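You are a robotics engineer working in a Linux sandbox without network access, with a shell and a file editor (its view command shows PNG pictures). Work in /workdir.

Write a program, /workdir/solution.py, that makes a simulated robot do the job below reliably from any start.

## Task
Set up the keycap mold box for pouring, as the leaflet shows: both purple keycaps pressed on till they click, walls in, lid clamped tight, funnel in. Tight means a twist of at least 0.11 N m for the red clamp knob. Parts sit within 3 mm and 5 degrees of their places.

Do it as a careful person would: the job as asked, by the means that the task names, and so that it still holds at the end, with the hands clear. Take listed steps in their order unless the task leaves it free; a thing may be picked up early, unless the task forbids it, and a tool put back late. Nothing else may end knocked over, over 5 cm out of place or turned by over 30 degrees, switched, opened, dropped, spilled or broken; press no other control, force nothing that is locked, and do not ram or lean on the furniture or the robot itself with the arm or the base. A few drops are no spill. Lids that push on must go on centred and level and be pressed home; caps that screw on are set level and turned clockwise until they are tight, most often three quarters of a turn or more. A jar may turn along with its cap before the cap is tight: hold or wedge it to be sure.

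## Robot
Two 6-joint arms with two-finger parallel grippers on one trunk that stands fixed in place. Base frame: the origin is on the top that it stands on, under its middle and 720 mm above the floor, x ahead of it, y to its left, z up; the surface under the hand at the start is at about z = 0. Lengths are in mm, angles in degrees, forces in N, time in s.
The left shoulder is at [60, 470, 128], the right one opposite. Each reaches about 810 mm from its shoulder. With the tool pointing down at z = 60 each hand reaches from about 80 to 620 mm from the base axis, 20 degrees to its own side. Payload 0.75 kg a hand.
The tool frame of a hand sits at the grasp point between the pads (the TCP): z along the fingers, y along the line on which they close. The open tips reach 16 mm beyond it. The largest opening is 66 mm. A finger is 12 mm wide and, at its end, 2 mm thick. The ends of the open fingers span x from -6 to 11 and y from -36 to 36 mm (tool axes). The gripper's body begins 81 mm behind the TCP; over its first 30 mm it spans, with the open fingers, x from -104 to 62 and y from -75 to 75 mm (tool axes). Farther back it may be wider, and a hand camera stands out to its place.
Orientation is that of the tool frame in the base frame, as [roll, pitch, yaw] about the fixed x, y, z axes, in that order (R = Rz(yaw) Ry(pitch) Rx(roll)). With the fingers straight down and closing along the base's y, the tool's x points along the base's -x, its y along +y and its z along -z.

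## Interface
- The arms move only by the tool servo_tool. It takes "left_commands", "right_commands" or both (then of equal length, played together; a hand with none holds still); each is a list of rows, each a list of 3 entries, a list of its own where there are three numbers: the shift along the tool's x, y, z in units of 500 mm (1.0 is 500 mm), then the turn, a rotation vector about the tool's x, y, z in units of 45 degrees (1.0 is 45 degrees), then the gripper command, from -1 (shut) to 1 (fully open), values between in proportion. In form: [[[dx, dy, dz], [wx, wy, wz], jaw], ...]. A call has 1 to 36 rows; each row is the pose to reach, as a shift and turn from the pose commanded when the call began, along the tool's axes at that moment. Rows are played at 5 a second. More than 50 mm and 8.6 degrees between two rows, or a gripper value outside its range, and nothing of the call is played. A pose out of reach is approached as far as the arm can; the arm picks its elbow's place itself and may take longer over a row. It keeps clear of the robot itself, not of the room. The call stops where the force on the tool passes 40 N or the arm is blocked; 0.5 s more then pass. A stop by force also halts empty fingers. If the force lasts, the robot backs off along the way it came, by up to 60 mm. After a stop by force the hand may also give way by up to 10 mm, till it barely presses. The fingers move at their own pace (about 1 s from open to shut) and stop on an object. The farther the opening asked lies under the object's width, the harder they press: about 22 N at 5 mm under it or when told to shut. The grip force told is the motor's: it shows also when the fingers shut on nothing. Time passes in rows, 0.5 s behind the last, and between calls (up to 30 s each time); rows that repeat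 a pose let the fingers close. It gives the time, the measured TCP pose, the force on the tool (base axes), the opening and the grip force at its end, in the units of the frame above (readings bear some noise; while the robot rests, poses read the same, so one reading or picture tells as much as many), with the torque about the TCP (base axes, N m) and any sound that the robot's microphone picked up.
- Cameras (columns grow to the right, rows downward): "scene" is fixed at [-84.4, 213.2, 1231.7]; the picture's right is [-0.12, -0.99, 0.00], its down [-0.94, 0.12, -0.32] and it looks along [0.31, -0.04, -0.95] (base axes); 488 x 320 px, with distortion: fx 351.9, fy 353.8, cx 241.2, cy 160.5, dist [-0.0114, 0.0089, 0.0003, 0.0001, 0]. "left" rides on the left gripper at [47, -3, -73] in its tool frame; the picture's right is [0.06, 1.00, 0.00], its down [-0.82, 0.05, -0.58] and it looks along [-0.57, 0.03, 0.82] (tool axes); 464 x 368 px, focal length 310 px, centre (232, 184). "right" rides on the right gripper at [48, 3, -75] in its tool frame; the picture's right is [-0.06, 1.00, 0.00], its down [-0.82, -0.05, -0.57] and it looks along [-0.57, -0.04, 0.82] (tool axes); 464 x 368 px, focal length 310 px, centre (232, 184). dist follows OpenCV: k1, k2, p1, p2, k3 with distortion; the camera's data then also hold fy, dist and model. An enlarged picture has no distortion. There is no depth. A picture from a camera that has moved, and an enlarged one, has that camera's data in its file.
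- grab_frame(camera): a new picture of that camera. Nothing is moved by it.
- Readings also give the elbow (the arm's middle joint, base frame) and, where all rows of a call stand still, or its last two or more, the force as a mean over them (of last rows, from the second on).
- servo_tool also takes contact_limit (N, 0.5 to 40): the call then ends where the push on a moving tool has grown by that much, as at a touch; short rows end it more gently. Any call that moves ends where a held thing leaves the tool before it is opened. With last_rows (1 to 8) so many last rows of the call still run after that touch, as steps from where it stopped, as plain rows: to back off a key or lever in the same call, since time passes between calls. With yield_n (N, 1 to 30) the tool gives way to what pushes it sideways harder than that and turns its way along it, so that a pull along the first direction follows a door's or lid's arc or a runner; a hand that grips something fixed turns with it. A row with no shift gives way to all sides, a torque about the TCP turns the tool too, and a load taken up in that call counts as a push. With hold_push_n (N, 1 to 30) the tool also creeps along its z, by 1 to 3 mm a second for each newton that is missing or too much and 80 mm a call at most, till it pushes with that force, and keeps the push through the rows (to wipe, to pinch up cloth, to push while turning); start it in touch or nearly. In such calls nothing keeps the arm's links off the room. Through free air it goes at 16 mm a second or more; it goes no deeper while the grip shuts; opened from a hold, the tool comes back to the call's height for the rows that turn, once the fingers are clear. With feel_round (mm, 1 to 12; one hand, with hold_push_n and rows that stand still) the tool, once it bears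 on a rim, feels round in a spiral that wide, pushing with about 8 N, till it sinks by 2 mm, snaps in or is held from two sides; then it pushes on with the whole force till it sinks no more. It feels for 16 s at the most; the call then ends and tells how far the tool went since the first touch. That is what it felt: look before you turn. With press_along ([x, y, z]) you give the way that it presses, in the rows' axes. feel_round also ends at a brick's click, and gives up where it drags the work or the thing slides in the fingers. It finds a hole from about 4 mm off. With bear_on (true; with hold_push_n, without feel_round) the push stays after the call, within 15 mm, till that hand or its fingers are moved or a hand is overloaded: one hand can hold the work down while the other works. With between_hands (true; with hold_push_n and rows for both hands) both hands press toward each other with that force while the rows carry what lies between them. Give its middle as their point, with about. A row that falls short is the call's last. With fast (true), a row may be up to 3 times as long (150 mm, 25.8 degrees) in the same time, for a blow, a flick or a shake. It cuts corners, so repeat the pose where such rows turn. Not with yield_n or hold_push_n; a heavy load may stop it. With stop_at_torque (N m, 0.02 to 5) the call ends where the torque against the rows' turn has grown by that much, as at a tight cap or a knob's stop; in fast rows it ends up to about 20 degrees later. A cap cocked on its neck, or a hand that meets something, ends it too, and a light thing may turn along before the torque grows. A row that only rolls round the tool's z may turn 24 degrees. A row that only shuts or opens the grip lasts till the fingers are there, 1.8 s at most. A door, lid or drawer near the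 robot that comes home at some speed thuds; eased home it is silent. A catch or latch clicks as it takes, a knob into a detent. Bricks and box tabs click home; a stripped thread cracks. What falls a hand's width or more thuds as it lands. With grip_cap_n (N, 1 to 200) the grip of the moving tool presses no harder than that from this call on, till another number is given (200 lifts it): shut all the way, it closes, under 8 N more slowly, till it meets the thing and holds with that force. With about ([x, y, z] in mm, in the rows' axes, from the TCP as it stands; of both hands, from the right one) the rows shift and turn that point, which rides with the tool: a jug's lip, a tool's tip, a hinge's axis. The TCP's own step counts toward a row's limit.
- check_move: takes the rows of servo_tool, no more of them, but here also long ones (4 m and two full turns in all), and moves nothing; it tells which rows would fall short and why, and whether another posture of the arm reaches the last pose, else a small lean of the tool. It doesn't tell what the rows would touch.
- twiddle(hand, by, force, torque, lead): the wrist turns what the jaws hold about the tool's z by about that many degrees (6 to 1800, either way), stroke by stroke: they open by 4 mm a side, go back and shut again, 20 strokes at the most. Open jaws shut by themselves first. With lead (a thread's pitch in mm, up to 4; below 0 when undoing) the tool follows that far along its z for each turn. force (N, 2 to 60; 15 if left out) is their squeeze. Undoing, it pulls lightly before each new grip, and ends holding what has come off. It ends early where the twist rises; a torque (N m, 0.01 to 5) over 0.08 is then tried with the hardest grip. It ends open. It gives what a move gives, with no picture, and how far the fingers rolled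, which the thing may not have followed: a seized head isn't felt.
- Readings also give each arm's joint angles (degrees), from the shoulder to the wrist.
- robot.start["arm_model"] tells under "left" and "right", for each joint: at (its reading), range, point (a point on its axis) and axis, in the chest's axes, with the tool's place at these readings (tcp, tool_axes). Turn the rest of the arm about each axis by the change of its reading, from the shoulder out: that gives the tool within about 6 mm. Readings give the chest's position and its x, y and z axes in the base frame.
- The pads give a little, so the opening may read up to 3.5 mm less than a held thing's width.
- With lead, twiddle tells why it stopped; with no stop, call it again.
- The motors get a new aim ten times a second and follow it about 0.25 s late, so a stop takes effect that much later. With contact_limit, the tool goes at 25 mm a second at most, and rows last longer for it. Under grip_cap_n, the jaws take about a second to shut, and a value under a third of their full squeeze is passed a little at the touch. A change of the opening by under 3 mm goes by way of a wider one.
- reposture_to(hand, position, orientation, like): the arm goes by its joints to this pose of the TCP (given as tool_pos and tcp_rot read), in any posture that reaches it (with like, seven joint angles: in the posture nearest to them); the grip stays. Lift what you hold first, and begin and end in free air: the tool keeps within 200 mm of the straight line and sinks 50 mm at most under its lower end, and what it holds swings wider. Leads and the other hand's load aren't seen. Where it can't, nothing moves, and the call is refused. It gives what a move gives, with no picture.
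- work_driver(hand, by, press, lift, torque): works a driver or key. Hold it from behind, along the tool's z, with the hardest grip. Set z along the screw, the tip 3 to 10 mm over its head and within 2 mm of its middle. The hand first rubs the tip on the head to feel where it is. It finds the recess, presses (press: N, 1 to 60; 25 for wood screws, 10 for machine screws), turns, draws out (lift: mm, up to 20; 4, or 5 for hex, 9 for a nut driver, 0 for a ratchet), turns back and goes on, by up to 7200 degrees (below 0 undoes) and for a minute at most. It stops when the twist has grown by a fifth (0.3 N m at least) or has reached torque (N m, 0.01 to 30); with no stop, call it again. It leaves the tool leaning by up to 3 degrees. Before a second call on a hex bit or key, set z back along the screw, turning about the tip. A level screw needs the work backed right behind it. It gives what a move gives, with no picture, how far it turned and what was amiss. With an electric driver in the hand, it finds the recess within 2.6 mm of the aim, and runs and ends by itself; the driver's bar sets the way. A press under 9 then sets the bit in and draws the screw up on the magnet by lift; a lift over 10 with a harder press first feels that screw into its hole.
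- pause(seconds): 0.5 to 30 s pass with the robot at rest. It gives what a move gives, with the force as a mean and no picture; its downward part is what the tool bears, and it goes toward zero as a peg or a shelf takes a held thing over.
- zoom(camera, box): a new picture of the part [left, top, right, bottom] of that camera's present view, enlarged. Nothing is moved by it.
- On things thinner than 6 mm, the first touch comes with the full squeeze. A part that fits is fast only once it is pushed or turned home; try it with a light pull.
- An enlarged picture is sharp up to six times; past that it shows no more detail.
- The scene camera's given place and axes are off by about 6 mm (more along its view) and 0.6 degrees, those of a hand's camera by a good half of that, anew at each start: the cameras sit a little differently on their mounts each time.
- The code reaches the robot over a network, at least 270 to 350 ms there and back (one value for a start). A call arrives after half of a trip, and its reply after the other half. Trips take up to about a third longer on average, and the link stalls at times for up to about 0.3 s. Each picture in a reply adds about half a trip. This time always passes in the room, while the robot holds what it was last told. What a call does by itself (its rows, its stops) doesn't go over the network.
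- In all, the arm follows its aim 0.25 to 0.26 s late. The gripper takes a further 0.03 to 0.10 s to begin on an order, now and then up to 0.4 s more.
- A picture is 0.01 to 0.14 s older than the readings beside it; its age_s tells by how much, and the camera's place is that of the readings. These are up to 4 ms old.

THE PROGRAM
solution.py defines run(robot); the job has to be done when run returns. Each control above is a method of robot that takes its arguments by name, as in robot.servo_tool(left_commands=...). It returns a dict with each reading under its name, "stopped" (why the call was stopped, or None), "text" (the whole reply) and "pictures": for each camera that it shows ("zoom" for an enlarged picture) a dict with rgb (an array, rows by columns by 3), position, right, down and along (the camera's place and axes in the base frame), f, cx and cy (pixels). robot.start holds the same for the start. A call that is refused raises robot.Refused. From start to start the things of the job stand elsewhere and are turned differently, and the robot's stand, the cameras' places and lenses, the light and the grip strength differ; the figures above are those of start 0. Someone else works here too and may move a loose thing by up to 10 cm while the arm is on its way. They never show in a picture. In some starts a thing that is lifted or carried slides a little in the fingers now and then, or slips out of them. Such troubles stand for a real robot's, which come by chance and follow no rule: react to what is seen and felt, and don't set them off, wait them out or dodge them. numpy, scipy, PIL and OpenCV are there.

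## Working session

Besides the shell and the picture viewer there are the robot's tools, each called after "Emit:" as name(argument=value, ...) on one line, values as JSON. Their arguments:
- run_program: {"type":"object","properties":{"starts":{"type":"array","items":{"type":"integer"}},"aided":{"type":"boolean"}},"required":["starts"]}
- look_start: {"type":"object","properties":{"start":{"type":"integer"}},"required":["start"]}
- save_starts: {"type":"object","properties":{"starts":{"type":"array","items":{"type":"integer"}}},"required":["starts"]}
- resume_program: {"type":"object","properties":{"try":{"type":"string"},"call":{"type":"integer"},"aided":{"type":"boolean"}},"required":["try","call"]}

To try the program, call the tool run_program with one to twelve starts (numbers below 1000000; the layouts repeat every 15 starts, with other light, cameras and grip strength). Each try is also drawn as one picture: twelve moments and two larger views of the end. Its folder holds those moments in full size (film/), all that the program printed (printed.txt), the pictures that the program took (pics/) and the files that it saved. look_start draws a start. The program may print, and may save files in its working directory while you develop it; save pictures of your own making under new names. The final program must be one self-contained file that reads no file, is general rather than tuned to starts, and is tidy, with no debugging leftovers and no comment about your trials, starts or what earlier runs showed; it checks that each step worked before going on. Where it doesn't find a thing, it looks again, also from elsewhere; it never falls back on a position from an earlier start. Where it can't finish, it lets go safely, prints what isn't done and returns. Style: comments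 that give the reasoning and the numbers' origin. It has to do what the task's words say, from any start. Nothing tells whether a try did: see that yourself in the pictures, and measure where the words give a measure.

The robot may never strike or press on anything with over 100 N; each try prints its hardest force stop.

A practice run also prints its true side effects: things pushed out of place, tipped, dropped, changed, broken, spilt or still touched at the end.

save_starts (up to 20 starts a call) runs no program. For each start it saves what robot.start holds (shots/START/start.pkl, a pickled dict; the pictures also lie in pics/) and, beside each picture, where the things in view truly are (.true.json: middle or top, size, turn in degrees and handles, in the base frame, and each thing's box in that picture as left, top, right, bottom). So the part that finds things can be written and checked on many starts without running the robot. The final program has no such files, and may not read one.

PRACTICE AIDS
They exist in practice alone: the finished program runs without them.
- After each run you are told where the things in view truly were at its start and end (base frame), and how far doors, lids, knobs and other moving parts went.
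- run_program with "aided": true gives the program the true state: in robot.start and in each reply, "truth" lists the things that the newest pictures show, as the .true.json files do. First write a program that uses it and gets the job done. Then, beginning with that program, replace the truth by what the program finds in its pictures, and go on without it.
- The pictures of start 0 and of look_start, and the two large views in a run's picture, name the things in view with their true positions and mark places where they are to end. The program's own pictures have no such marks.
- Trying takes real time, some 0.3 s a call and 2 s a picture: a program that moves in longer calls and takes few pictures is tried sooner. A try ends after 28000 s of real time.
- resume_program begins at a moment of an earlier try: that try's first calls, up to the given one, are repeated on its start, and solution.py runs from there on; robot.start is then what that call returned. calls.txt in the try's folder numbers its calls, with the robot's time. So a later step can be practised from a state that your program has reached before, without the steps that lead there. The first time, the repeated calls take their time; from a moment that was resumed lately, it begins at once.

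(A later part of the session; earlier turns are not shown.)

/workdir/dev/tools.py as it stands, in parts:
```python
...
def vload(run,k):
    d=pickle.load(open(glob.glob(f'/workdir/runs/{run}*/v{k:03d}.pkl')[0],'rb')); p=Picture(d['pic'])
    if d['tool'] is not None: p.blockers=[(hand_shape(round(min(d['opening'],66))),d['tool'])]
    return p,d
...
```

Emit:
run_program(starts=[1,2,4,5,7,8,9,11,12,13,14,6], aided=true)

```text
start 1: the program ran to its end; ended at 1043 s after 261 calls; force stops 0; side effects: none; picture: runs/018_start1/film.png
truly, at the start (base frame, mm): mold box base middle [243.0, 150.0, 40.0], turned 82.0 degrees; long mold wall middle [332.0, 374.0, 24.0], turned -90.0 degrees; short mold wall middle [332.0, 282.0, 24.0], turned -90.0 degrees; long mold wall middle [277.0, 374.0, 24.0], turned -90.0 degrees; short mold wall middle [277.0, 282.0, 24.0], turned -90.0 degrees; white mold lid middle [312.0, -58.0, 18.0], turned -90.0 degrees; yellow pouring funnel middle [359.0, 99.0, 28.0], turned -73.0 degrees; purple master keycap middle [360.0, 344.0, 15.0], turned 130.0 degrees; red clamp knob middle [176.0, 26.0, 14.0], turned -153.0 degrees; purple master keycap middle [433.0, 190.0, 8.0], turned -163.0 degrees; red clamp knob middle [340.0, 217.0, 14.0], turned -128.0 degrees; folded purple t-shirt middle [321.0, -331.0, 31.0], turned -89.0 degrees; folded purple t-shirt middle [314.0, -326.0, 10.0], turned -91.0 degrees; teal t-shirt middle [556.0, -339.0, 28.0]; leaflet middle [523.0, 465.0, 133.0], turned -89.0 degrees; orange t-shirt middle [308.0, 619.0, 28.0]
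truly, at the end (base frame, mm): mold box base middle [243.0, 150.0, 40.0], turned 82.0 degrees; long mold wall middle [332.0, 374.0, 24.0], turned -90.0 degrees; short mold wall middle [332.0, 282.0, 24.0], turned -90.0 degrees; long mold wall middle [277.0, 374.0, 24.0], turned -90.0 degrees; short mold wall middle [277.0, 282.0, 24.0], turned -90.0 degrees; white mold lid middle [312.0, -58.0, 18.0], turned -90.0 degrees; yellow pouring funnel middle [359.0, 99.0, 28.0], turned -73.0 degrees; purple master keycap middle [350.0, 360.0, 18.0], turned 131.0 degrees; red clamp knob middle [176.0, 26.0, 14.0], turned -153.0 degrees; purple master keycap middle [245.0, 165.0, 33.0], turned -99.0 degrees; red clamp knob middle [340.0, 217.0, 14.0], turned -128.0 degrees; orange t-shirt middle [308.0, 619.0, 28.0]; folded purple t-shirt middle [321.0, -331.0, 31.0], turned -89.0 degrees; leaflet middle [523.0, 465.0, 133.0], turned -89.0 degrees; folded purple t-shirt middle [314.0, -326.0, 10.0], turned -91.0 degrees
! the left arm was stopped on its way (stopped in row 3 (left hand): the held thing left the; ! the keycap isn't where it was; ! the keycap isn't where it was; ! the keycap isn't where it was; ! the keycap isn't where it was; ! the keycap isn't where it was; ! the keycap isn't where it was; ! the keycap isn't where it was; Stopped, as the keycap isn't where it was. Not done: keycap in place, long wall in place, long wall in place, short wall in place, short wall in place, lid in place, knob in place, knob in place, knobs tight, funnel in place

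start 2: the program ran to its end; ended at 1471 s after 731 calls; force stops 0; side effects: none; picture: runs/018_start2/film.png
truly, at the start (base frame, mm): mold box base middle [275.0, 140.0, 40.0], turned -90.0 degrees; long mold wall middle [335.0, 370.0, 24.0], turned -90.0 degrees; short mold wall middle [335.0, 278.0, 24.0], turned -90.0 degrees; long mold wall middle [280.0, 370.0, 24.0], turned -90.0 degrees; short mold wall middle [280.0, 278.0, 24.0], turned -90.0 degrees; white mold lid middle [315.0, -63.0, 18.0], turned -90.0 degrees; yellow pouring funnel middle [116.0, 79.0, 14.0], turned -75.0 degrees; red clamp knob middle [233.0, 256.0, 14.0], turned -43.0 degrees; purple master keycap middle [467.0, 204.0, 8.0], turned -54.0 degrees; red clamp knob middle [400.0, 177.0, 7.0], turned -163.0 degrees; folded purple t-shirt middle [321.0, -331.0, 31.0], turned -89.0 degrees; folded purple t-shirt middle [314.0, -326.0, 10.0], turned -91.0 degrees; teal t-shirt middle [556.0, -339.0, 28.0]; leaflet middle [525.0, 540.0, 133.0], turned -90.0 degrees; orange t-shirt middle [308.0, 619.0, 28.0]; mold box kit board middle [275.0, 140.0, 11.0], turned -90.0 degrees
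truly, at the end (base frame, mm): mold box base middle [278.0, 142.0, 40.0], turned -95.0 degrees; long mold wall middle [302.0, 140.0, 38.0], turned -95.0 degrees; long mold wall middle [254.0, 144.0, 38.0], turned -95.0 degrees; white mold lid middle [279.0, 142.0, 58.0], turned -95.0 degrees; yellow pouring funnel middle [279.0, 142.0, 70.0], turned -68.0 degrees; red clamp knob middle [272.0, 74.0, 68.0], turned -138.0 degrees; red clamp knob middle [284.0, 210.0, 68.0], turned -163.0 degrees; orange t-shirt middle [308.0, 619.0, 28.0]; leaflet middle [525.0, 540.0, 133.0], turned -90.0 degrees
The mold box is ready for pouring.

start 4: the program ran to its end; ended at 1435 s after 742 calls; force stops 0; side effects: none; picture: runs/018_start4/film.png
truly, at the start (base frame, mm): mold box base middle [307.0, 119.0, 40.0], turned 6.0 degrees; long mold wall middle [335.0, 370.0, 24.0], turned -90.0 degrees; short mold wall middle [335.0, 278.0, 24.0], turned -90.0 degrees; long mold wall middle [280.0, 370.0, 24.0], turned -90.0 degrees; short mold wall middle [280.0, 278.0, 24.0], turned -90.0 degrees; white mold lid middle [315.0, -63.0, 18.0], turned -90.0 degrees; yellow pouring funnel middle [151.0, 148.0, 21.0], turned -165.0 degrees; purple master keycap middle [91.0, 279.0, 8.0], turned -53.0 degrees; red clamp knob middle [167.0, -133.0, 14.0], turned 115.0 degrees; purple master keycap middle [363.0, 225.0, 15.0], turned 83.0 degrees; red clamp knob middle [460.0, 179.0, 7.0], turned -177.0 degrees; folded purple t-shirt middle [321.0, -331.0, 31.0], turned -89.0 degrees; folded purple t-shirt middle [314.0, -326.0, 10.0], turned -91.0 degrees; teal t-shirt middle [556.0, -339.0, 28.0]; mold box kit board middle [275.0, 140.0, 11.0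], turned -90.0 degrees; leaflet middle [549.0, 447.0, 133.0], turned -88.0 degrees
truly, at the end (base frame, mm): mold box base middle [307.0, 128.0, 40.0], turned 5.0 degrees; long mold wall middle [309.0, 104.0, 38.0], turned -175.0 degrees; long mold wall middle [305.0, 152.0, 38.0], turned -175.0 degrees; white mold lid middle [306.0, 129.0, 58.0], turned 5.0 degrees; yellow pouring funnel middle [306.0, 129.0, 70.0], turned -161.0 degrees; red clamp knob middle [239.0, 123.0, 68.0], turned 176.0 degrees; red clamp knob middle [375.0, 134.0, 68.0], turned -38.0 degrees; orange t-shirt middle [308.0, 619.0, 28.0]
The mold box is ready for pouring.

start 5: the program ran to its end; ended at 1226 s after 205 calls; force stops 0; side effects: none; picture: runs/018_start5/film.png
truly, at the start (base frame, mm): mold box base middle [142.0, 171.0, 37.0], turned -98.0 degrees; long mold wall middle [335.0, 370.0, 24.0], turned -90.0 degrees; short mold wall middle [335.0, 278.0, 24.0], turned -90.0 degrees; long mold wall middle [280.0, 370.0, 24.0], turned -90.0 degrees; short mold wall middle [280.0, 278.0, 24.0], turned -90.0 degrees; white mold lid middle [315.0, -62.0, 18.0], turned -90.0 degrees; yellow pouring funnel middle [263.0, 152.0, 28.0], turned -152.0 degrees; purple master keycap middle [178.0, 450.0, 11.0], turned 83.0 degrees; red clamp knob middle [248.0, 262.0, 14.0], turned -68.0 degrees; purple master keycap middle [183.0, 504.0, 8.0], turned 135.0 degrees; red clamp knob middle [396.0, 162.0, 9.0], turned 47.0 degrees; folded purple t-shirt middle [321.0, -331.0, 31.0], turned -89.0 degrees; folded purple t-shirt middle [314.0, -326.0, 10.0], turned -91.0 degrees; teal t-shirt middle [556.0, -339.0, 28.0]; mold box kit board middle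 [275.0, 140.0, 11.0], turned -90.0 degrees; leaflet middle [540.0, 496.0, 133.0], turned -87.0 degrees
truly, at the end (base frame, mm): mold box base middle [142.0, 171.0, 37.0], turned -98.0 degrees; long mold wall middle [335.0, 370.0, 24.0], turned -90.0 degrees; short mold wall middle [335.0, 278.0, 24.0], turned -90.0 degrees; long mold wall middle [280.0, 370.0, 24.0], turned -90.0 degrees; short mold wall middle [280.0, 278.0, 24.0], turned -90.0 degrees; white mold lid middle [315.0, -63.0, 18.0], turned -90.0 degrees; yellow pouring funnel middle [263.0, 152.0, 28.0], turned -152.0 degrees; purple master keycap middle [233.0, 295.0, 14.0], turned -162.0 degrees; red clamp knob middle [248.0, 262.0, 14.0], turned -68.0 degrees; purple master keycap middle [145.0, 186.0, 30.0], turned -8.0 degrees; red clamp knob middle [396.0, 162.0, 9.0], turned 47.0 degrees; orange t-shirt middle [307.0, 618.0, 28.0]; leaflet middle [540.0, 496.0, 133.0], turned -87.0 degrees
! the keycap doesn't lie as it seemed; ! the left arm was stopped on its way (stopped in row 13 (left hand): the held thing left th; ! no grasp takes the keycap to its place; ! no grasp takes the keycap to its place; ! no grasp takes the keycap to its place; ! no grasp takes the keycap to its place; ! no grasp takes the keycap to its place; ! no grasp takes the keycap to its place; ! no grasp takes the keycap to its place; Stopped, as no grasp takes the keycap to its place. Not done: keycap in place, long wall in place, long wall in place, short wall in place, short wall in place, lid in place, knob in place, knob in place, knobs tight, funnel in place

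start 7: the program ran to its end; ended at 1551 s after 729 calls; force stops 0; side effects: none; picture: runs/018_start7/film.png
truly, at the start (base frame, mm): mold box base middle [224.0, 78.0, 39.0], turned 14.0 degrees; long mold wall middle [329.0, 345.0, 24.0], turned -87.0 degrees; short mold wall middle [333.0, 253.0, 24.0], turned -87.0 degrees; long mold wall middle [274.0, 343.0, 24.0], turned -87.0 degrees; short mold wall middle [278.0, 251.0, 24.0], turned -87.0 degrees; white mold lid middle [328.0, -88.0, 18.0], turned -87.0 degrees; yellow pouring funnel middle [209.0, -113.0, 21.0], turned -179.0 degrees; purple master keycap middle [275.0, 412.0, 15.0], turned 20.0 degrees; red clamp knob middle [235.0, 216.0, 14.0], turned -177.0 degrees; purple master keycap middle [301.0, 457.0, 8.0], turned -30.0 degrees; red clamp knob middle [363.0, 54.0, 14.0], turned -26.0 degrees; mold box kit board middle [279.0, 113.0, 11.0], turned -87.0 degrees; leaflet middle [553.0, 437.0, 133.0], turned -84.0 degrees; orange t-shirt middle [308.0, 618.0, 28.0]; folded purple t-shirt middle [320.0, -331.0, 31.0], turned -89.0 degrees; folded purple t-shirt middle [314.0, -326.0, 10.0], turned -91.0 degrees
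truly, at the end (base frame, mm): mold box base middle [220.0, 78.0, 39.0], turned 11.0 degrees; white mold lid middle [219.0, 79.0, 57.0], turned -169.0 degrees; yellow pouring funnel middle [219.0, 79.0, 69.0], turned -141.0 degrees; red clamp knob middle [286.0, 91.0, 68.0], turned -25.0 degrees; purple master keycap middle [205.0, 76.0, 31.0], turned -80.0 degrees; red clamp knob middle [153.0, 65.0, 66.0], turned 8.0 degrees; orange t-shirt middle [308.0, 618.0, 28.0]; folded purple t-shirt middle [320.0, -331.0, 31.0], turned -89.0 degrees; folded purple t-shirt middle [314.0, -326.0, 10.0], turned -91.0 degrees
The mold box is ready for pouring.

start 8: the program ran to its end; ended at 1564 s after 727 calls; force stops 0; side effects: none; picture: runs/018_start8/film.png
truly, at the start (base frame, mm): mold box base middle [160.0, 141.0, 38.0], turned 170.0 degrees; long mold wall middle [335.0, 370.0, 24.0], turned -90.0 degrees; short mold wall middle [335.0, 278.0, 24.0], turned -90.0 degrees; long mold wall middle [280.0, 370.0, 24.0], turned -90.0 degrees; short mold wall middle [280.0, 278.0, 24.0], turned -90.0 degrees; white mold lid middle [315.0, -62.0, 18.0], turned -90.0 degrees; yellow pouring funnel middle [378.0, 145.0, 28.0], turned 22.0 degrees; purple master keycap middle [232.0, 264.0, 15.0], turned -76.0 degrees; red clamp knob middle [169.0, -24.0, 14.0], turned 85.0 degrees; red clamp knob middle [206.0, -183.0, 7.0], turned -28.0 degrees; folded purple t-shirt middle [321.0, -331.0, 31.0], turned -89.0 degrees; folded purple t-shirt middle [314.0, -326.0, 10.0], turned -91.0 degrees; teal t-shirt middle [556.0, -339.0, 28.0]; leaflet middle [528.0, 534.0, 133.0], turned -91.0 degrees; mold box kit board middle [275.0, 140.0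, 11.0], turned -90.0 degrees; orange t-shirt middle [308.0, 619.0, 28.0]
truly, at the end (base frame, mm): mold box base middle [155.0, 154.0, 38.0], turned 155.0 degrees; long mold wall middle [145.0, 132.0, 35.0], turned -25.0 degrees; white mold lid middle [153.0, 154.0, 55.0], turned -25.0 degrees; yellow pouring funnel middle [152.0, 154.0, 67.0], turned 12.0 degrees; purple master keycap middle [169.0, 148.0, 31.0], turned -113.0 degrees; red clamp knob middle [215.0, 126.0, 69.0], turned 142.0 degrees; orange t-shirt middle [308.0, 619.0, 28.0]; leaflet middle [528.0, 534.0, 133.0], turned -91.0 degrees
! the long wall doesn't lie as it seemed; ! the long wall isn't where it was; ! the knob isn't where it was; The mold box is ready for pouring.

start 9: the program ran to its end; ended at 1451 s after 708 calls; force stops 0; side effects: none; picture: runs/018_start9/film.png
truly, at the start (base frame, mm): mold box base middle [284.0, 123.0, 40.0], turned -91.0 degrees; long mold wall middle [349.0, 352.0, 24.0], turned -91.0 degrees; short mold wall middle [347.0, 260.0, 24.0], turned -91.0 degrees; long mold wall middle [294.0, 353.0, 24.0], turned -91.0 degrees; short mold wall middle [292.0, 261.0, 24.0], turned -91.0 degrees; white mold lid middle [320.0, -80.0, 18.0], turned -91.0 degrees; yellow pouring funnel middle [200.0, 57.0, 28.0], turned 6.0 degrees; purple master keycap middle [358.0, 58.0, 15.0], turned -162.0 degrees; red clamp knob middle [117.0, 24.0, 7.0], turned -51.0 degrees; purple master keycap middle [396.0, 413.0, 15.0], turned 155.0 degrees; red clamp knob middle [263.0, -65.0, 14.0], turned 24.0 degrees; folded purple t-shirt middle [321.0, -331.0, 31.0], turned -89.0 degrees; folded purple t-shirt middle [314.0, -326.0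, 10.0], turned -91.0 degrees; teal t-shirt middle [556.0, -339.0, 28.0]; mold box kit board middle [284.0, 123.0, 11.0], turned -91.0 degrees; leaflet middle [537.0, 526.0, 133.0], turned -87.0 degrees
truly, at the end (base frame, mm): mold box base middle [280.0, 123.0, 40.0], turned -92.0 degrees; long mold wall middle [256.0, 123.0, 38.0], turned 88.0 degrees; white mold lid middle [279.0, 123.0, 58.0], turned 87.0 degrees; yellow pouring funnel middle [280.0, 122.0, 70.0], turned 19.0 degrees; red clamp knob middle [277.0, 55.0, 68.0], turned -70.0 degrees; purple master keycap middle [280.0, 108.0, 33.0], turned -3.0 degrees; red clamp knob middle [283.0, 191.0, 67.0], turned 10.0 degrees; orange t-shirt middle [308.0, 619.0, 28.0]; folded purple t-shirt middle [321.0, -331.0, 31.0], turned -89.0 degrees; folded purple t-shirt middle [314.0, -326.0, 10.0], turned -91.0 degrees; leaflet middle [537.0, 526.0, 133.0], turned -87.0 degrees
The mold box is ready for pouring.

start 11: the program ran to its end; ended at 1733 s after 804 calls; force stops 0; side effects: none; picture: runs/018_start11/film.png
truly, at the start (base frame, mm): mold box base middle [139.0, 234.0, 37.0], turned -104.0 degrees; long mold wall middle [353.0, 236.0, 24.0], turned -91.0 degrees; short mold wall middle [351.0, 144.0, 24.0], turned -91.0 degrees; long mold wall middle [298.0, 237.0, 24.0], turned -91.0 degrees; short mold wall middle [296.0, 145.0, 24.0], turned -91.0 degrees; white mold lid middle [326.0, -196.0, 18.0], turned -91.0 degrees; yellow pouring funnel middle [154.0, -190.0, 21.0], turned -96.0 degrees; purple master keycap middle [341.0, 344.0, 8.0], turned 152.0 degrees; red clamp knob middle [222.0, 93.0, 14.0], turned 141.0 degrees; purple master keycap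 middle [219.0, -10.0, 15.0], turned 4.0 degrees; red clamp knob middle [358.0, 64.0, 14.0], turned 99.0 degrees; folded purple t-shirt middle [321.0, -431.0, 31.0], turned -89.0 degrees; folded purple t-shirt middle [314.0, -426.0, 10.0], turned -91.0 degrees; teal t-shirt middle [556.0, -439.0, 28.0]; leaflet middle [525.0, 440.0, 133.0], turned -90.0 degrees; orange t-shirt middle [308.0, 519.0, 28.0]
truly, at the end (base frame, mm): mold box base middle [140.0, 232.0, 37.0], turned -106.0 degrees; long mold wall middle [163.0, 225.0, 35.0], turned -106.0 degrees; white mold lid middle [139.0, 232.0, 54.0], turned -107.0 degrees; yellow pouring funnel middle [139.0, 231.0, 66.0], turned 158.0 degrees; red clamp knob middle [120.0, 166.0, 62.0], turned 141.0 degrees; red clamp knob middle [158.0, 297.0, 67.0], turned -142.0 degrees; orange t-shirt middle [308.0, 519.0, 28.0]; folded purple t-shirt middle [321.0, -431.0, 31.0], turned -89.0 degrees; folded purple t-shirt middle [314.0, -426.0, 10.0], turned -91.0 degrees
! the knob isn't where it was; ! the mold wasn't where it had been; The mold box is ready for pouring.

start 12: the program ran to its end; ended at 1763 s after 873 calls; force stops 0; side effects: none; picture: runs/018_start12/film.png
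truly, at the start (base frame, mm): mold box base middle [194.0, 27.0, 39.0], turned -15.0 degrees; long mold wall middle [343.0, 273.0, 24.0], turned -92.0 degrees; short mold wall middle [339.0, 181.0, 24.0], turned -92.0 degrees; long mold wall middle [288.0, 275.0, 24.0], turned -92.0 degrees; short mold wall middle [284.0, 183.0, 24.0], turned -92.0 degrees; white mold lid middle [305.0, -159.0, 18.0], turned -92.0 degrees; yellow pouring funnel middle [127.0, -108.0, 14.0], turned 28.0 degrees; purple master keycap middle [355.0, 127.0, 15.0], turned 65.0 degrees; red clamp knob middle [379.0, 49.0, 14.0], turned 11.0 degrees; purple master keycap middle [310.0, -30.0, 15.0], turned 45.0 degrees; red clamp knob middle [214.0, -78.0, 14.0], turned -101.0 degrees; mold box kit board middle [273.0, 45.0, 11.0], turned -92.0 degrees; leaflet middle [541.0, 407.0, 133.0], turned -88.0 degrees; orange t-shirt middle [308.0, 518.0, 28.0]; folded purple t-shirt middle [320.0, -431.0, 31.0], turned -89.0 degrees; folded purple t-shirt middle [314.0, -426.0, 10.0], turned -91.0 degrees
truly, at the end (base frame, mm): mold box base middle [196.0, 27.0, 39.0], turned -22.0 degrees; white mold lid middle [194.0, 27.0, 57.0], turned -22.0 degrees; yellow pouring funnel middle [194.0, 27.0, 68.0], turned 9.0 degrees; purple master keycap middle [210.0, 22.0, 32.0], turned 69.0 degrees; red clamp knob middle [258.0, 2.0, 68.0], turned 24.0 degrees; red clamp knob middle [132.0, 52.0, 65.0], turned 74.0 degrees; orange t-shirt middle [308.0, 518.0, 28.0]; folded purple t-shirt middle [320.0, -431.0, 31.0], turned -89.0 degrees; folded purple t-shirt middle [314.0, -426.0, 10.0], turned -91.0 degrees
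The mold box is ready for pouring.

start 13: the program ran to its end; ended at 1460 s after 704 calls; force stops 0; side effects: none; picture: runs/018_start13/film.png
truly, at the start (base frame, mm): mold box base middle [148.0, 136.0, 37.0], turned -85.0 degrees; long mold wall middle [335.0, 370.0, 24.0], turned -90.0 degrees; short mold wall middle [335.0, 278.0, 24.0], turned -90.0 degrees; long mold wall middle [280.0, 370.0, 24.0], turned -90.0 degrees; short mold wall middle [280.0, 278.0, 24.0], turned -90.0 degrees; white mold lid middle [315.0, -63.0, 18.0], turned -90.0 degrees; yellow pouring funnel middle [130.0, -7.0, 21.0], turned 4.0 degrees; purple master keycap middle [366.0, 479.0, 8.0], turned 112.0 degrees; red clamp knob middle [367.0, 200.0, 14.0], turned 127.0 degrees; purple master keycap middle [189.0, 426.0, 15.0], turned 163.0 degrees; red clamp knob middle [226.0, -95.0, 14.0], turned -149.0 degrees; mold box kit board middle [275.0, 140.0, 11.0], turned -90.0 degrees; leaflet middle [526.0, 558.0, 133.0], turned -88.0 degrees; orange t-shirt middle [308.0, 618.0, 28.0]; folded purple t-shirt middle [320.0, -331.0, 31.0], turned -89.0 degrees; folded purple t-shirt middle [314.0, -326.0, 10.0], turned -91.0 degrees
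truly, at the end (base frame, mm): mold box base middle [138.0, 132.0, 37.0], turned -85.0 degrees; long mold wall middle [114.0, 129.0, 32.0], turned -85.0 degrees; white mold lid middle [136.0, 131.0, 55.0], turned -85.0 degrees; yellow pouring funnel middle [135.0, 130.0, 67.0], turned 77.0 degrees; red clamp knob middle [142.0, 64.0, 65.0], turned -37.0 degrees; red clamp knob middle [129.0, 199.0, 65.0], turned 165.0 degrees; orange t-shirt middle [308.0, 618.0, 28.0]; leaflet middle [526.0, 558.0, 133.0], turned -88.0 degrees; folded purple t-shirt middle [320.0, -331.0, 31.0], turned -89.0 degrees; folded purple t-shirt middle [314.0, -326.0, 10.0], turned -91.0 degrees
! the knob isn't where it was; The mold box is ready for pouring.

start 14: the program ran to its end; ended at 1465 s after 725 calls; force stops 0; side effects: none; picture: runs/018_start14/film.png
truly, at the start (base frame, mm): mold box base middle [230.0, 199.0, 40.0], turned -90.0 degrees; long mold wall middle [289.0, 429.0, 24.0], turned -90.0 degrees; short mold wall middle [290.0, 337.0, 24.0], turned -90.0 degrees; long mold wall middle [234.0, 429.0, 24.0], turned -90.0 degrees; short mold wall middle [235.0, 337.0, 24.0], turned -90.0 degrees; white mold lid middle [271.0, -4.0, 18.0], turned -90.0 degrees; yellow pouring funnel middle [131.0, 210.0, 28.0], turned 74.0 degrees; purple master keycap middle [417.0, 223.0, 8.0], turned 178.0 degrees; red clamp knob middle [67.0, 104.0, 7.0], turned -48.0 degrees; purple master keycap middle [201.0, 504.0, 12.0], turned 19.0 degrees; red clamp knob middle [340.0, -25.0, 14.0], turned -13.0 degrees; teal t-shirt middle [506.0, -289.0, 28.0]; folded purple t-shirt middle [271.0, -281.0, 31.0], turned -89.0 degrees; folded purple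 t-shirt middle [264.0, -276.0, 10.0], turned -91.0 degrees; leaflet middle [477.0, 592.0, 133.0], turned -88.0 degrees; mold box kit board middle [230.0, 199.0, 11.0], turned -90.0 degrees
truly, at the end (base frame, mm): mold box base middle [228.0, 199.0, 40.0], turned -91.0 degrees; long mold wall middle [204.0, 200.0, 38.0], turned -91.0 degrees; white mold lid middle [227.0, 199.0, 58.0], turned -91.0 degrees; yellow pouring funnel middle [228.0, 199.0, 70.0], turned 83.0 degrees; red clamp knob middle [227.0, 131.0, 68.0], turned -52.0 degrees; purple master keycap middle [228.0, 184.0, 33.0], turned -91.0 degrees; red clamp knob middle [230.0, 267.0, 67.0], turned -115.0 degrees; orange t-shirt middle [258.0, 669.0, 28.0]; leaflet middle [477.0, 592.0, 133.0], turned -88.0 degrees
The mold box is ready for pouring.

start 6: the program ran to its end; ended at 1478 s after 736 calls; force stops 0; side effects: none; picture: runs/018_start6/film.png
truly, at the start (base frame, mm): mold box base middle [107.0, 215.0, 38.0], turned 80.0 degrees; long mold wall middle [288.0, 437.0, 24.0], turned -90.0 degrees; short mold wall middle [289.0, 345.0, 24.0], turned -90.0 degrees; long mold wall middle [233.0, 437.0, 24.0], turned -90.0 degrees; short mold wall middle [234.0, 345.0, 24.0], turned -90.0 degrees; white mold lid middle [269.0, 4.0, 18.0], turned -90.0 degrees; yellow pouring funnel middle [139.0, -122.0, 21.0], turned 113.0 degrees; purple master keycap middle [403.0, 145.0, 8.0], turned 174.0 degrees; red clamp knob middle [309.0, 168.0, 14.0], turned 52.0 degrees; purple master keycap middle [320.0, 467.0, 15.0], turned 103.0 degrees; red clamp knob middle [79.0, 40.0, 7.0], turned 134.0 degrees; teal t-shirt middle [506.0, -289.0, 28.0]; folded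 purple t-shirt middle [271.0, -281.0, 31.0], turned -89.0 degrees; leaflet middle [475.0, 590.0, 133.0], turned -90.0 degrees; folded purple t-shirt middle [264.0, -276.0, 10.0], turned -91.0 degrees; orange t-shirt middle [258.0, 669.0, 28.0]
truly, at the end (base frame, mm): mold box base middle [99.0, 214.0, 37.0], turned 83.0 degrees; long mold wall middle [122.0, 210.0, 37.0], turned -97.0 degrees; white mold lid middle [96.0, 213.0, 55.0], turned -97.0 degrees; yellow pouring funnel middle [95.0, 213.0, 67.0], turned 20.0 degrees; red clamp knob middle [88.0, 146.0, 65.0], turned -18.0 degrees; red clamp knob middle [104.0, 281.0, 65.0], turned 158.0 degrees; orange t-shirt middle [258.0, 669.0, 28.0]; leaflet middle [475.0, 590.0, 133.0], turned -90.0 degrees; folded purple t-shirt middle [271.0, -281.0, 31.0], turned -89.0 degrees
The mold box is ready for pouring.
```

```bash
cd /workdir; dev/n.sh 018_start1/ 75 175 "XXXX" 2>/dev/null | cut -c1-170 | head -70; cat dev/n.sh dev/sheet.py
```

```text
#!/bin/bash
# n.sh run from to [grep -v pattern]
awk -v a=$2 -v b=$3 '$1>=a && $1<=b' /workdir/runs/$1*/notes.txt | sed 's/np.float64//g; s/  */ /g; s/\[ /[/g; s/ \]/]/g' | grep -Ev "${4:-^$}" | cut -c1-150
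import sys,cv2,glob,numpy as np
run=glob.glob('/workdir/runs/'+sys.argv[1])[0]; cols=3; ims=[]
for a in sys.argv[2:]:
    if a.startswith('c'): cols=int(a[1:]); continue
    lo,hi=(a.split('-')+[a])[:2]
    for k in range(int(lo),int(hi)+1):
        im=cv2.imread(f'{run}/v{k:03d}.jpg')
        if im is not None: ims.append(im)
w=min(696,1500//cols); h=w*368//464; ims=[cv2.resize(i,(w,h),interpolation=cv2.INTER_AREA) for i in ims]
while len(ims)%cols: ims.append(ims[0]*0)
cv2.imwrite('/workdir/pics/sheet.png',np.vstack([np.hstack(ims[i:i+cols]) for i in range(0,len(ims),cols)]))
```

```bash
cd /workdir && sed -i 's#/workdir/runs/$1\*/notes.txt#/workdir/runs/$1/notes.txt#' dev/n.sh && sed -i "s#runs/{run}\*/v#runs/{run}/v#" dev/tools.py && dev/n.sh 018_start1 80 175 "XXXX" | head -80
```

```text
80 HEARD snap
80 down -3 0.0 True [0.63 0.99] [-0.2, 1.1, 16.2]
80 TRUE rel [15.13 0.11 26.] yaw -181.0 tilt 1 base [243.0, 150.0, 40.0] 82.0 0 est rel [15.23 -0.55 26.87]
86 located 0.84 1148 [0.4 -0.14 -0.21 -0.38 -0.2 -0.02] free 0.84 
86 v028 located 0.84
86 in place 0.9 345 [0.06 0.56 -2.99 0.51 -0.42 -0.35]
86 v029 after
86 ===== keycap
88 v030 keycap [(0.76)]
88 free 0.95 361 [-0.1 -0.06 -0.63 1.08 -1.28 -0.08] tilt 2.72 z 1.56
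88 level 7.0 0.89 [1.49 1.3 4.55 1.94 1.27 -0.55] z 6.75
88 leaning 0.9 [1.92 1.55 5.1 2.2 -2.02 -0.04] tilt 3.33
92 free 0.91 361 [-0.99 -0.4 -2.53 2.54 -2.54 -1.17] tilt 3.61 z 4.21
92 level 7.0 0.82 [-0.79 -0.16 -1.05 0.04 0.1 -1.51] z 5.69
92 leaning 0.79 [-0.49 0.1 -0.76 3.1 -2.79 -1.24] tilt 4.18
92 v031 close 0.82
92 pick keycap left 9.6 score 0.82 lean 0.09 tilt 0.09 height -1.33 [-0.74 -0.19 -1.06 0.04 0.1 -1.51]
92 TRUE [360.0, 344.0, 15.0] 130.0 0 est-true [-3.5 2.22 -1.93]
98 at [0.26 0.48 0.26 0.01 0.18 0.06]
99 grip 14.7 33.2 [0.26 0.48 0.36 0.01 0.18 0.06]
102 in hand 0.88 190 [0.16 0.03 0.51 -0.12 0. 0.24] opening 14.7
102 v032 held 0.88
102 TRUE rel [209.25 -87.73 67.] yaw 48.0 tilt 1 base [243.0, 150.0, 40.0] 82.0 0 est rel [208.99 -86.25 68.69]
103 HEARD thud
103 STOP stopped in row 3 (left hand): the held thing left the tool; the commanded pose is now the measured one
103 TROUBLE the left arm was stopped on its way (stopped in row 3 (left hand): the held thing left the tool; the commanded pose is now the measured on
117 v033 where lost
119 v034 keycap [(0.62)]
120 v035 keycap [(0.49)]
120 free 0.63 225 [0.05 0.01 -0.89 -0.02 -0.3 -0.02] tilt 121.15 z 14.26
120 level 7.0 0.38 [-0.77 0.38 2.96 -7.16 -0.31 1.86] z 18.11
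120 leaning 0.57 [-0.03 -0.09 3.28 0.69 -0.07 -0.35] tilt 120.45
122 v036 keycap []
122 TROUBLE the keycap isn't where it was
132 v037 sweep
134 v038 sweep
136 v039 sweep
138 v040 sweep
140 v041 sweep
142 v042 keycap [(0.59)]
143 v043 keycap [(0.49)]
143 free 0.63 225 [-0.01 -0.01 0.19 0. -0.01 -0.13] tilt 121.06 z 13.27
143 level 7.0 0.46 [-0.76 0.44 5.08 -5.77 -1.72 0.95] z 18.16
143 leaning 0.57 [-0.03 -0.09 5.1 0.67 0.39 -0.52] tilt 120.29
145 v044 keycap []
145 TROUBLE the keycap isn't where it was
155 v045 sweep
157 v046 sweep
159 v047 sweep
161 v048 sweep
163 v049 sweep
165 v050 keycap [(0.6)]
166 v051 keycap [(0.48)]
166 free 0.62 225 [0. 0.02 -1.69 -0.37 -0.07 0.11] tilt 120.41 z 12.83
166 level 7.0 0.43 [-0.85 0.39 3.59 -7.33 -1.41 1.1] z 18.1
166 leaning 0.57 [0.02 -0.13 3.74 0.61 0.39 -0.26] tilt 119.36
168 v052 keycap []
168 TROUBLE the keycap isn't where it was
```

```bash
cd /workdir && python3 dev/sheet.py 018_start1 30-38 c3
```

```text
(no output)
```

View /workdir/pics/sheet.png

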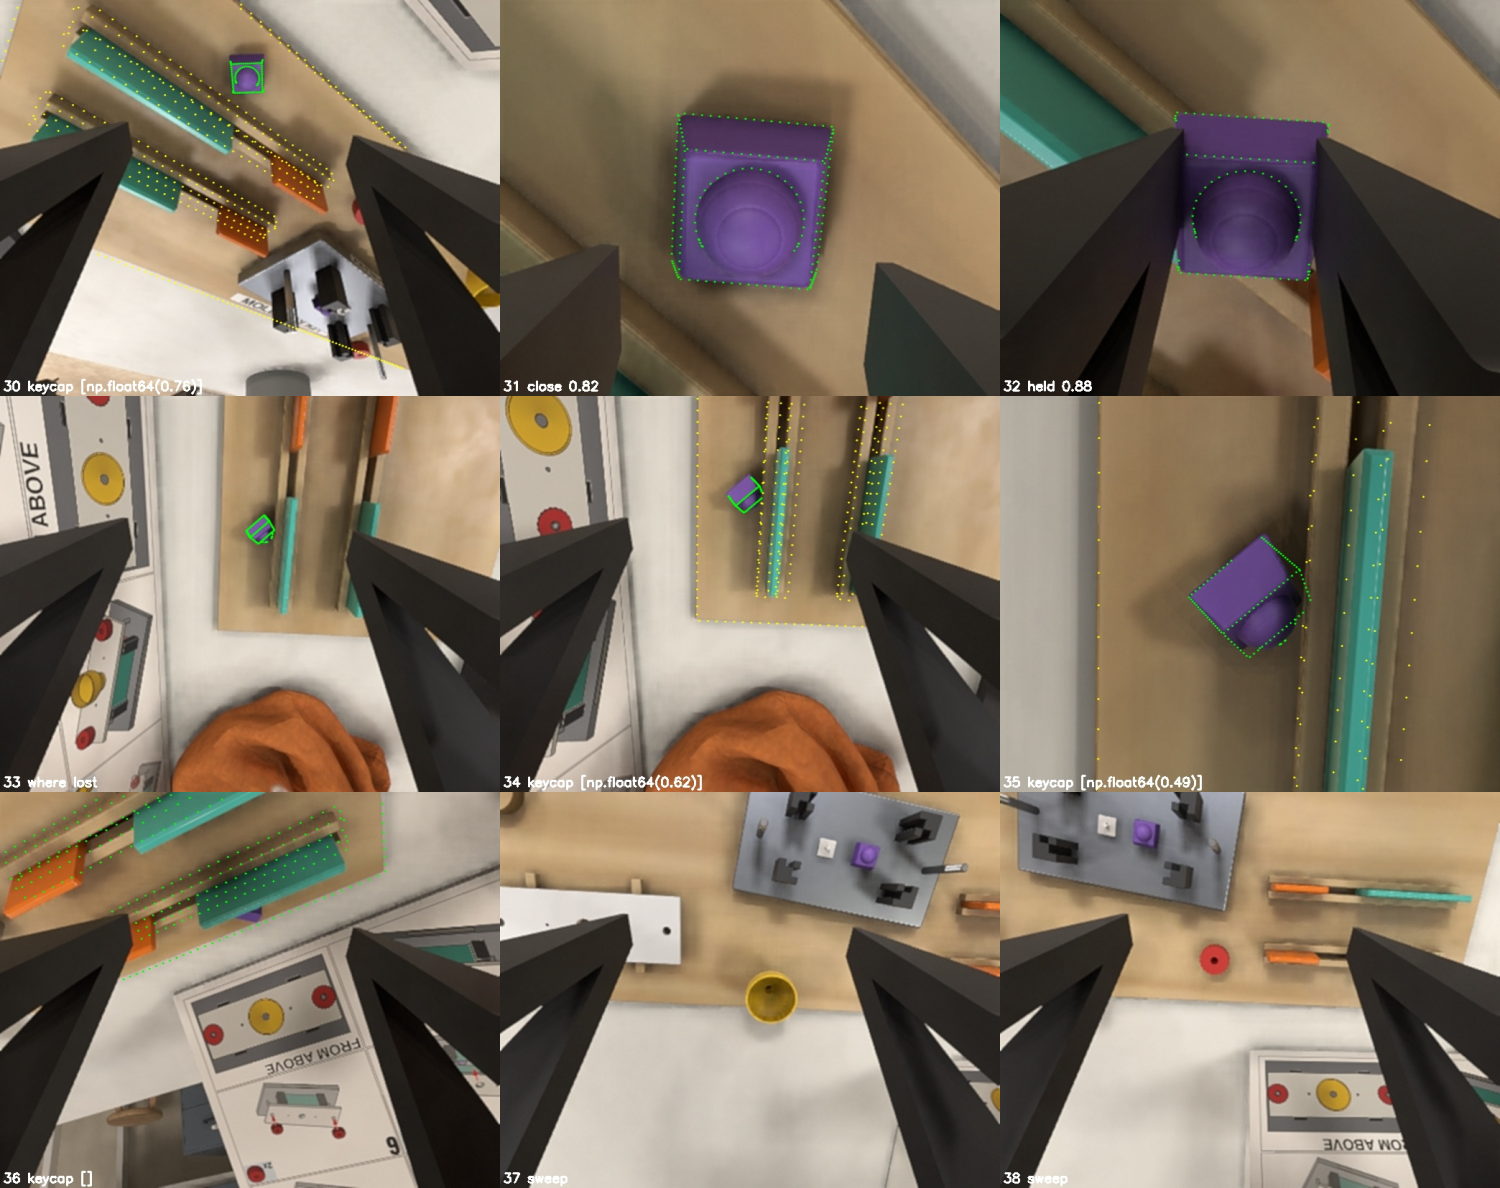

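```bash
cd /workdir && dev/n.sh 018_start5 86 150 "XXXX" | head -70; python3 dev/sheet.py 018_start5 30-41 c4
```

```text
88 in hand 0.81 235 [0.53 0.23 0.03 -0.06 0.07 0.41] opening 15.9
88 slid? 0.85 233 [0.65 0.29 0.49 -0.05 2.76 -0.4]
88 v029 held 0.81
88 TRUE rel [-15.98 -1.24 33.] yaw 90.0 tilt 6 base [142.0, 171.0, 37.0] -98.0 6 est rel [15.87 1.47 33.48]
88 located 0.8 855 [0. 0.14 -0.11 0. -0.08 0.01] free 0.8 
88 v030 located 0.80
88 lined up [1.62 7.71]
94 in hand 0.85 235 [0.52 0.21 0.03 -0.04 0.06 0.4] opening 15.9
94 slid? 0.85 235 [0.73 0.25 -0.09 -0.02 1.15 0.15]
94 v031 held 0.85
94 TRUE rel [-15.98 -1.24 33.] yaw 90.0 tilt 6 base [142.0, 171.0, 37.0] -98.0 6 est rel [15.31 0.47 33.45]
94 located 0.81 843 [0.18 -0.19 0.01 -0.02 0.04 -0.02] free 0.81 
94 v032 located 0.81
94 lined up [0.86 7.59]
95 HEARD snap
95 down -3 0.0 True [0.51 -0.24] [-1.6, -0.8, 13.0]
95 TRUE rel [-15.27 0.88 26.] yaw 90.0 tilt 6 base [142.0, 171.0, 37.0] -98.0 6 est rel [14.7 -0.38 25.64]
101 located 0.85 1033 [-0.27 0.06 0.38 -0.23 0.16 -0.04] free 0.89 
101 v033 located 0.85
101 in place 0.98 353 [0.23 0.02 -1.41 0.61 0.04 -0.19]
101 v034 after
101 ===== keycap
103 v035 keycap [(0.7)]
104 v036 keycap [(0.77)]
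104 free 0.91 345 [-0. -0.02 -0.04 -0.04 0.01 0.02] tilt 28.89 z 4.96
104 level 0.0 0.51 [-0.2 -0.67 -4.91 28.66 -3.24 -0.66] z 0.08
104 level 7.0 0.49 [0.35 3.52 1.84 28.66 -3.05 0.26] z 6.84
104 leaning 0.91 [-0.02 -0.27 -0.47 -0.11 0.01 0.04] tilt 28.95
108 free 0.84 301 [-0.14 -0.83 -1.17 -1.64 5.26 -2.96] tilt 31.63 z 3.36
108 level 0.0 0.49 [0.31 -0.22 -3.92 28.79 -2.99 0.36] z 0.61
108 level 7.0 0.44 [0.07 3.73 2.48 28.81 -2.67 1.83] z 7.01
108 leaning 0.87 [-0.08 0.68 1.27 0.45 0.31 -0.16] tilt 28.54
108 v037 close 0.87
108 pick keycap left 9.7 score 0.87 lean 30.83 tilt 28.54 height 1.5 [0.04 0.52 1.3 0.45 0.31 -0.16]
108 TRUE [178.0, 450.0, 11.0] 83.0 28 est-true [4.96 1.12 1.28]
114 at [0.27 0.4 0.04 0.09 -0.08 0.13]
115 grip 14.8 32.8 [0.26 0.6 0.14 0.09 -0.08 0.23]
118 in hand 0.78 231 [-0.12 0.12 0.17 -0.54 -0.12 0.57] opening 14.8
118 slid? 0.79 234 [-0.01 0.18 -0.25 -0.65 -1.53 0.39]
118 v038 held 0.78
118 TRUE rel [-281.16 -4.17 68.] yaw 182.0 tilt 25 base [142.0, 171.0, 37.0] -98.0 6 est rel [280.89 -2.26 69.19]
119 HEARD thud
119 STOP stopped in row 13 (left hand): the held thing left the tool; the commanded pose is now the measured one
119 TROUBLE the left arm was stopped on its way (stopped in row 13 (left hand): the held thing left the tool; the commanded pose is now the measured o
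134 v039 where lost
136 v040 keycap [(0.72)]
137 v041 keycap [(0.82)]
137 free 0.97 210 [-0. -0. 0.23 0.05 0.06 0.02] tilt 131.13 z 18.19
137 level 7.0 0.83 [0.15 -0.46 0.43 4.15 2.03 0.47] z 18.38
137 leaning 0.97 [-0. -0.01 0.74 0.24 0.12 0.02] tilt 130.93
139 v042 keycap [(0.32)]
140 v043 keycap [(0.28)]
140 free 0.63 284 [0.67 1.15 0.92 -0.43 -0.25 0.43] tilt 130.15 z 21.26
140 level 7.0 0.51 [-1.41 -2.24 -2.17 2.31 2.88 -2.83] z 18.17
140 leaning 0.54 [-1.17 -1.98 -1.54 0.44 0.41 -0.83] tilt 129.11
143 v044 keycap [(0.75)]
144 v045 keycap [(0.82)]
144 free 0.95 144 [0.01 -0.53 0.4 0.64 -0.75 -0.99] tilt 114.34 z 17.93
144 level 7.0 0.79 [0.23 -0.72 0.53 -12.94 5.27 8.6] z 18.06
144 leaning 0.94 [0.03 -1.2 0.88 1.69 -0.71 -1.02] tilt 113.28
144 TROUBLE no grasp takes the keycap to its place
146 v046 keycap [(0.73)]
147 v047 keycap [(0.83)]
147 free 0.97 210 [0. 0. 0.34 0.08 0.03 0.01] tilt 131.23 z 18.16
147 level 7.0 0.83 [0.15 -0.47 0.54 4.26 2.04 0.42] z 18.35
147 leaning 0.98 [-0. 0. 0.89 0.26 0.14 0.03] tilt 131.02
149 v048 keycap [(0.36)]
150 v049 keycap [(0.26)]
150 free 0.6 285 [2.89 4.41 3.81 -1.95 0.58 3.63] tilt 127.97 z 19.83
150 level 7.0 0.5 [1.55 2.28 2.06 -1.18 3.02 1.33] z 18.08
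```

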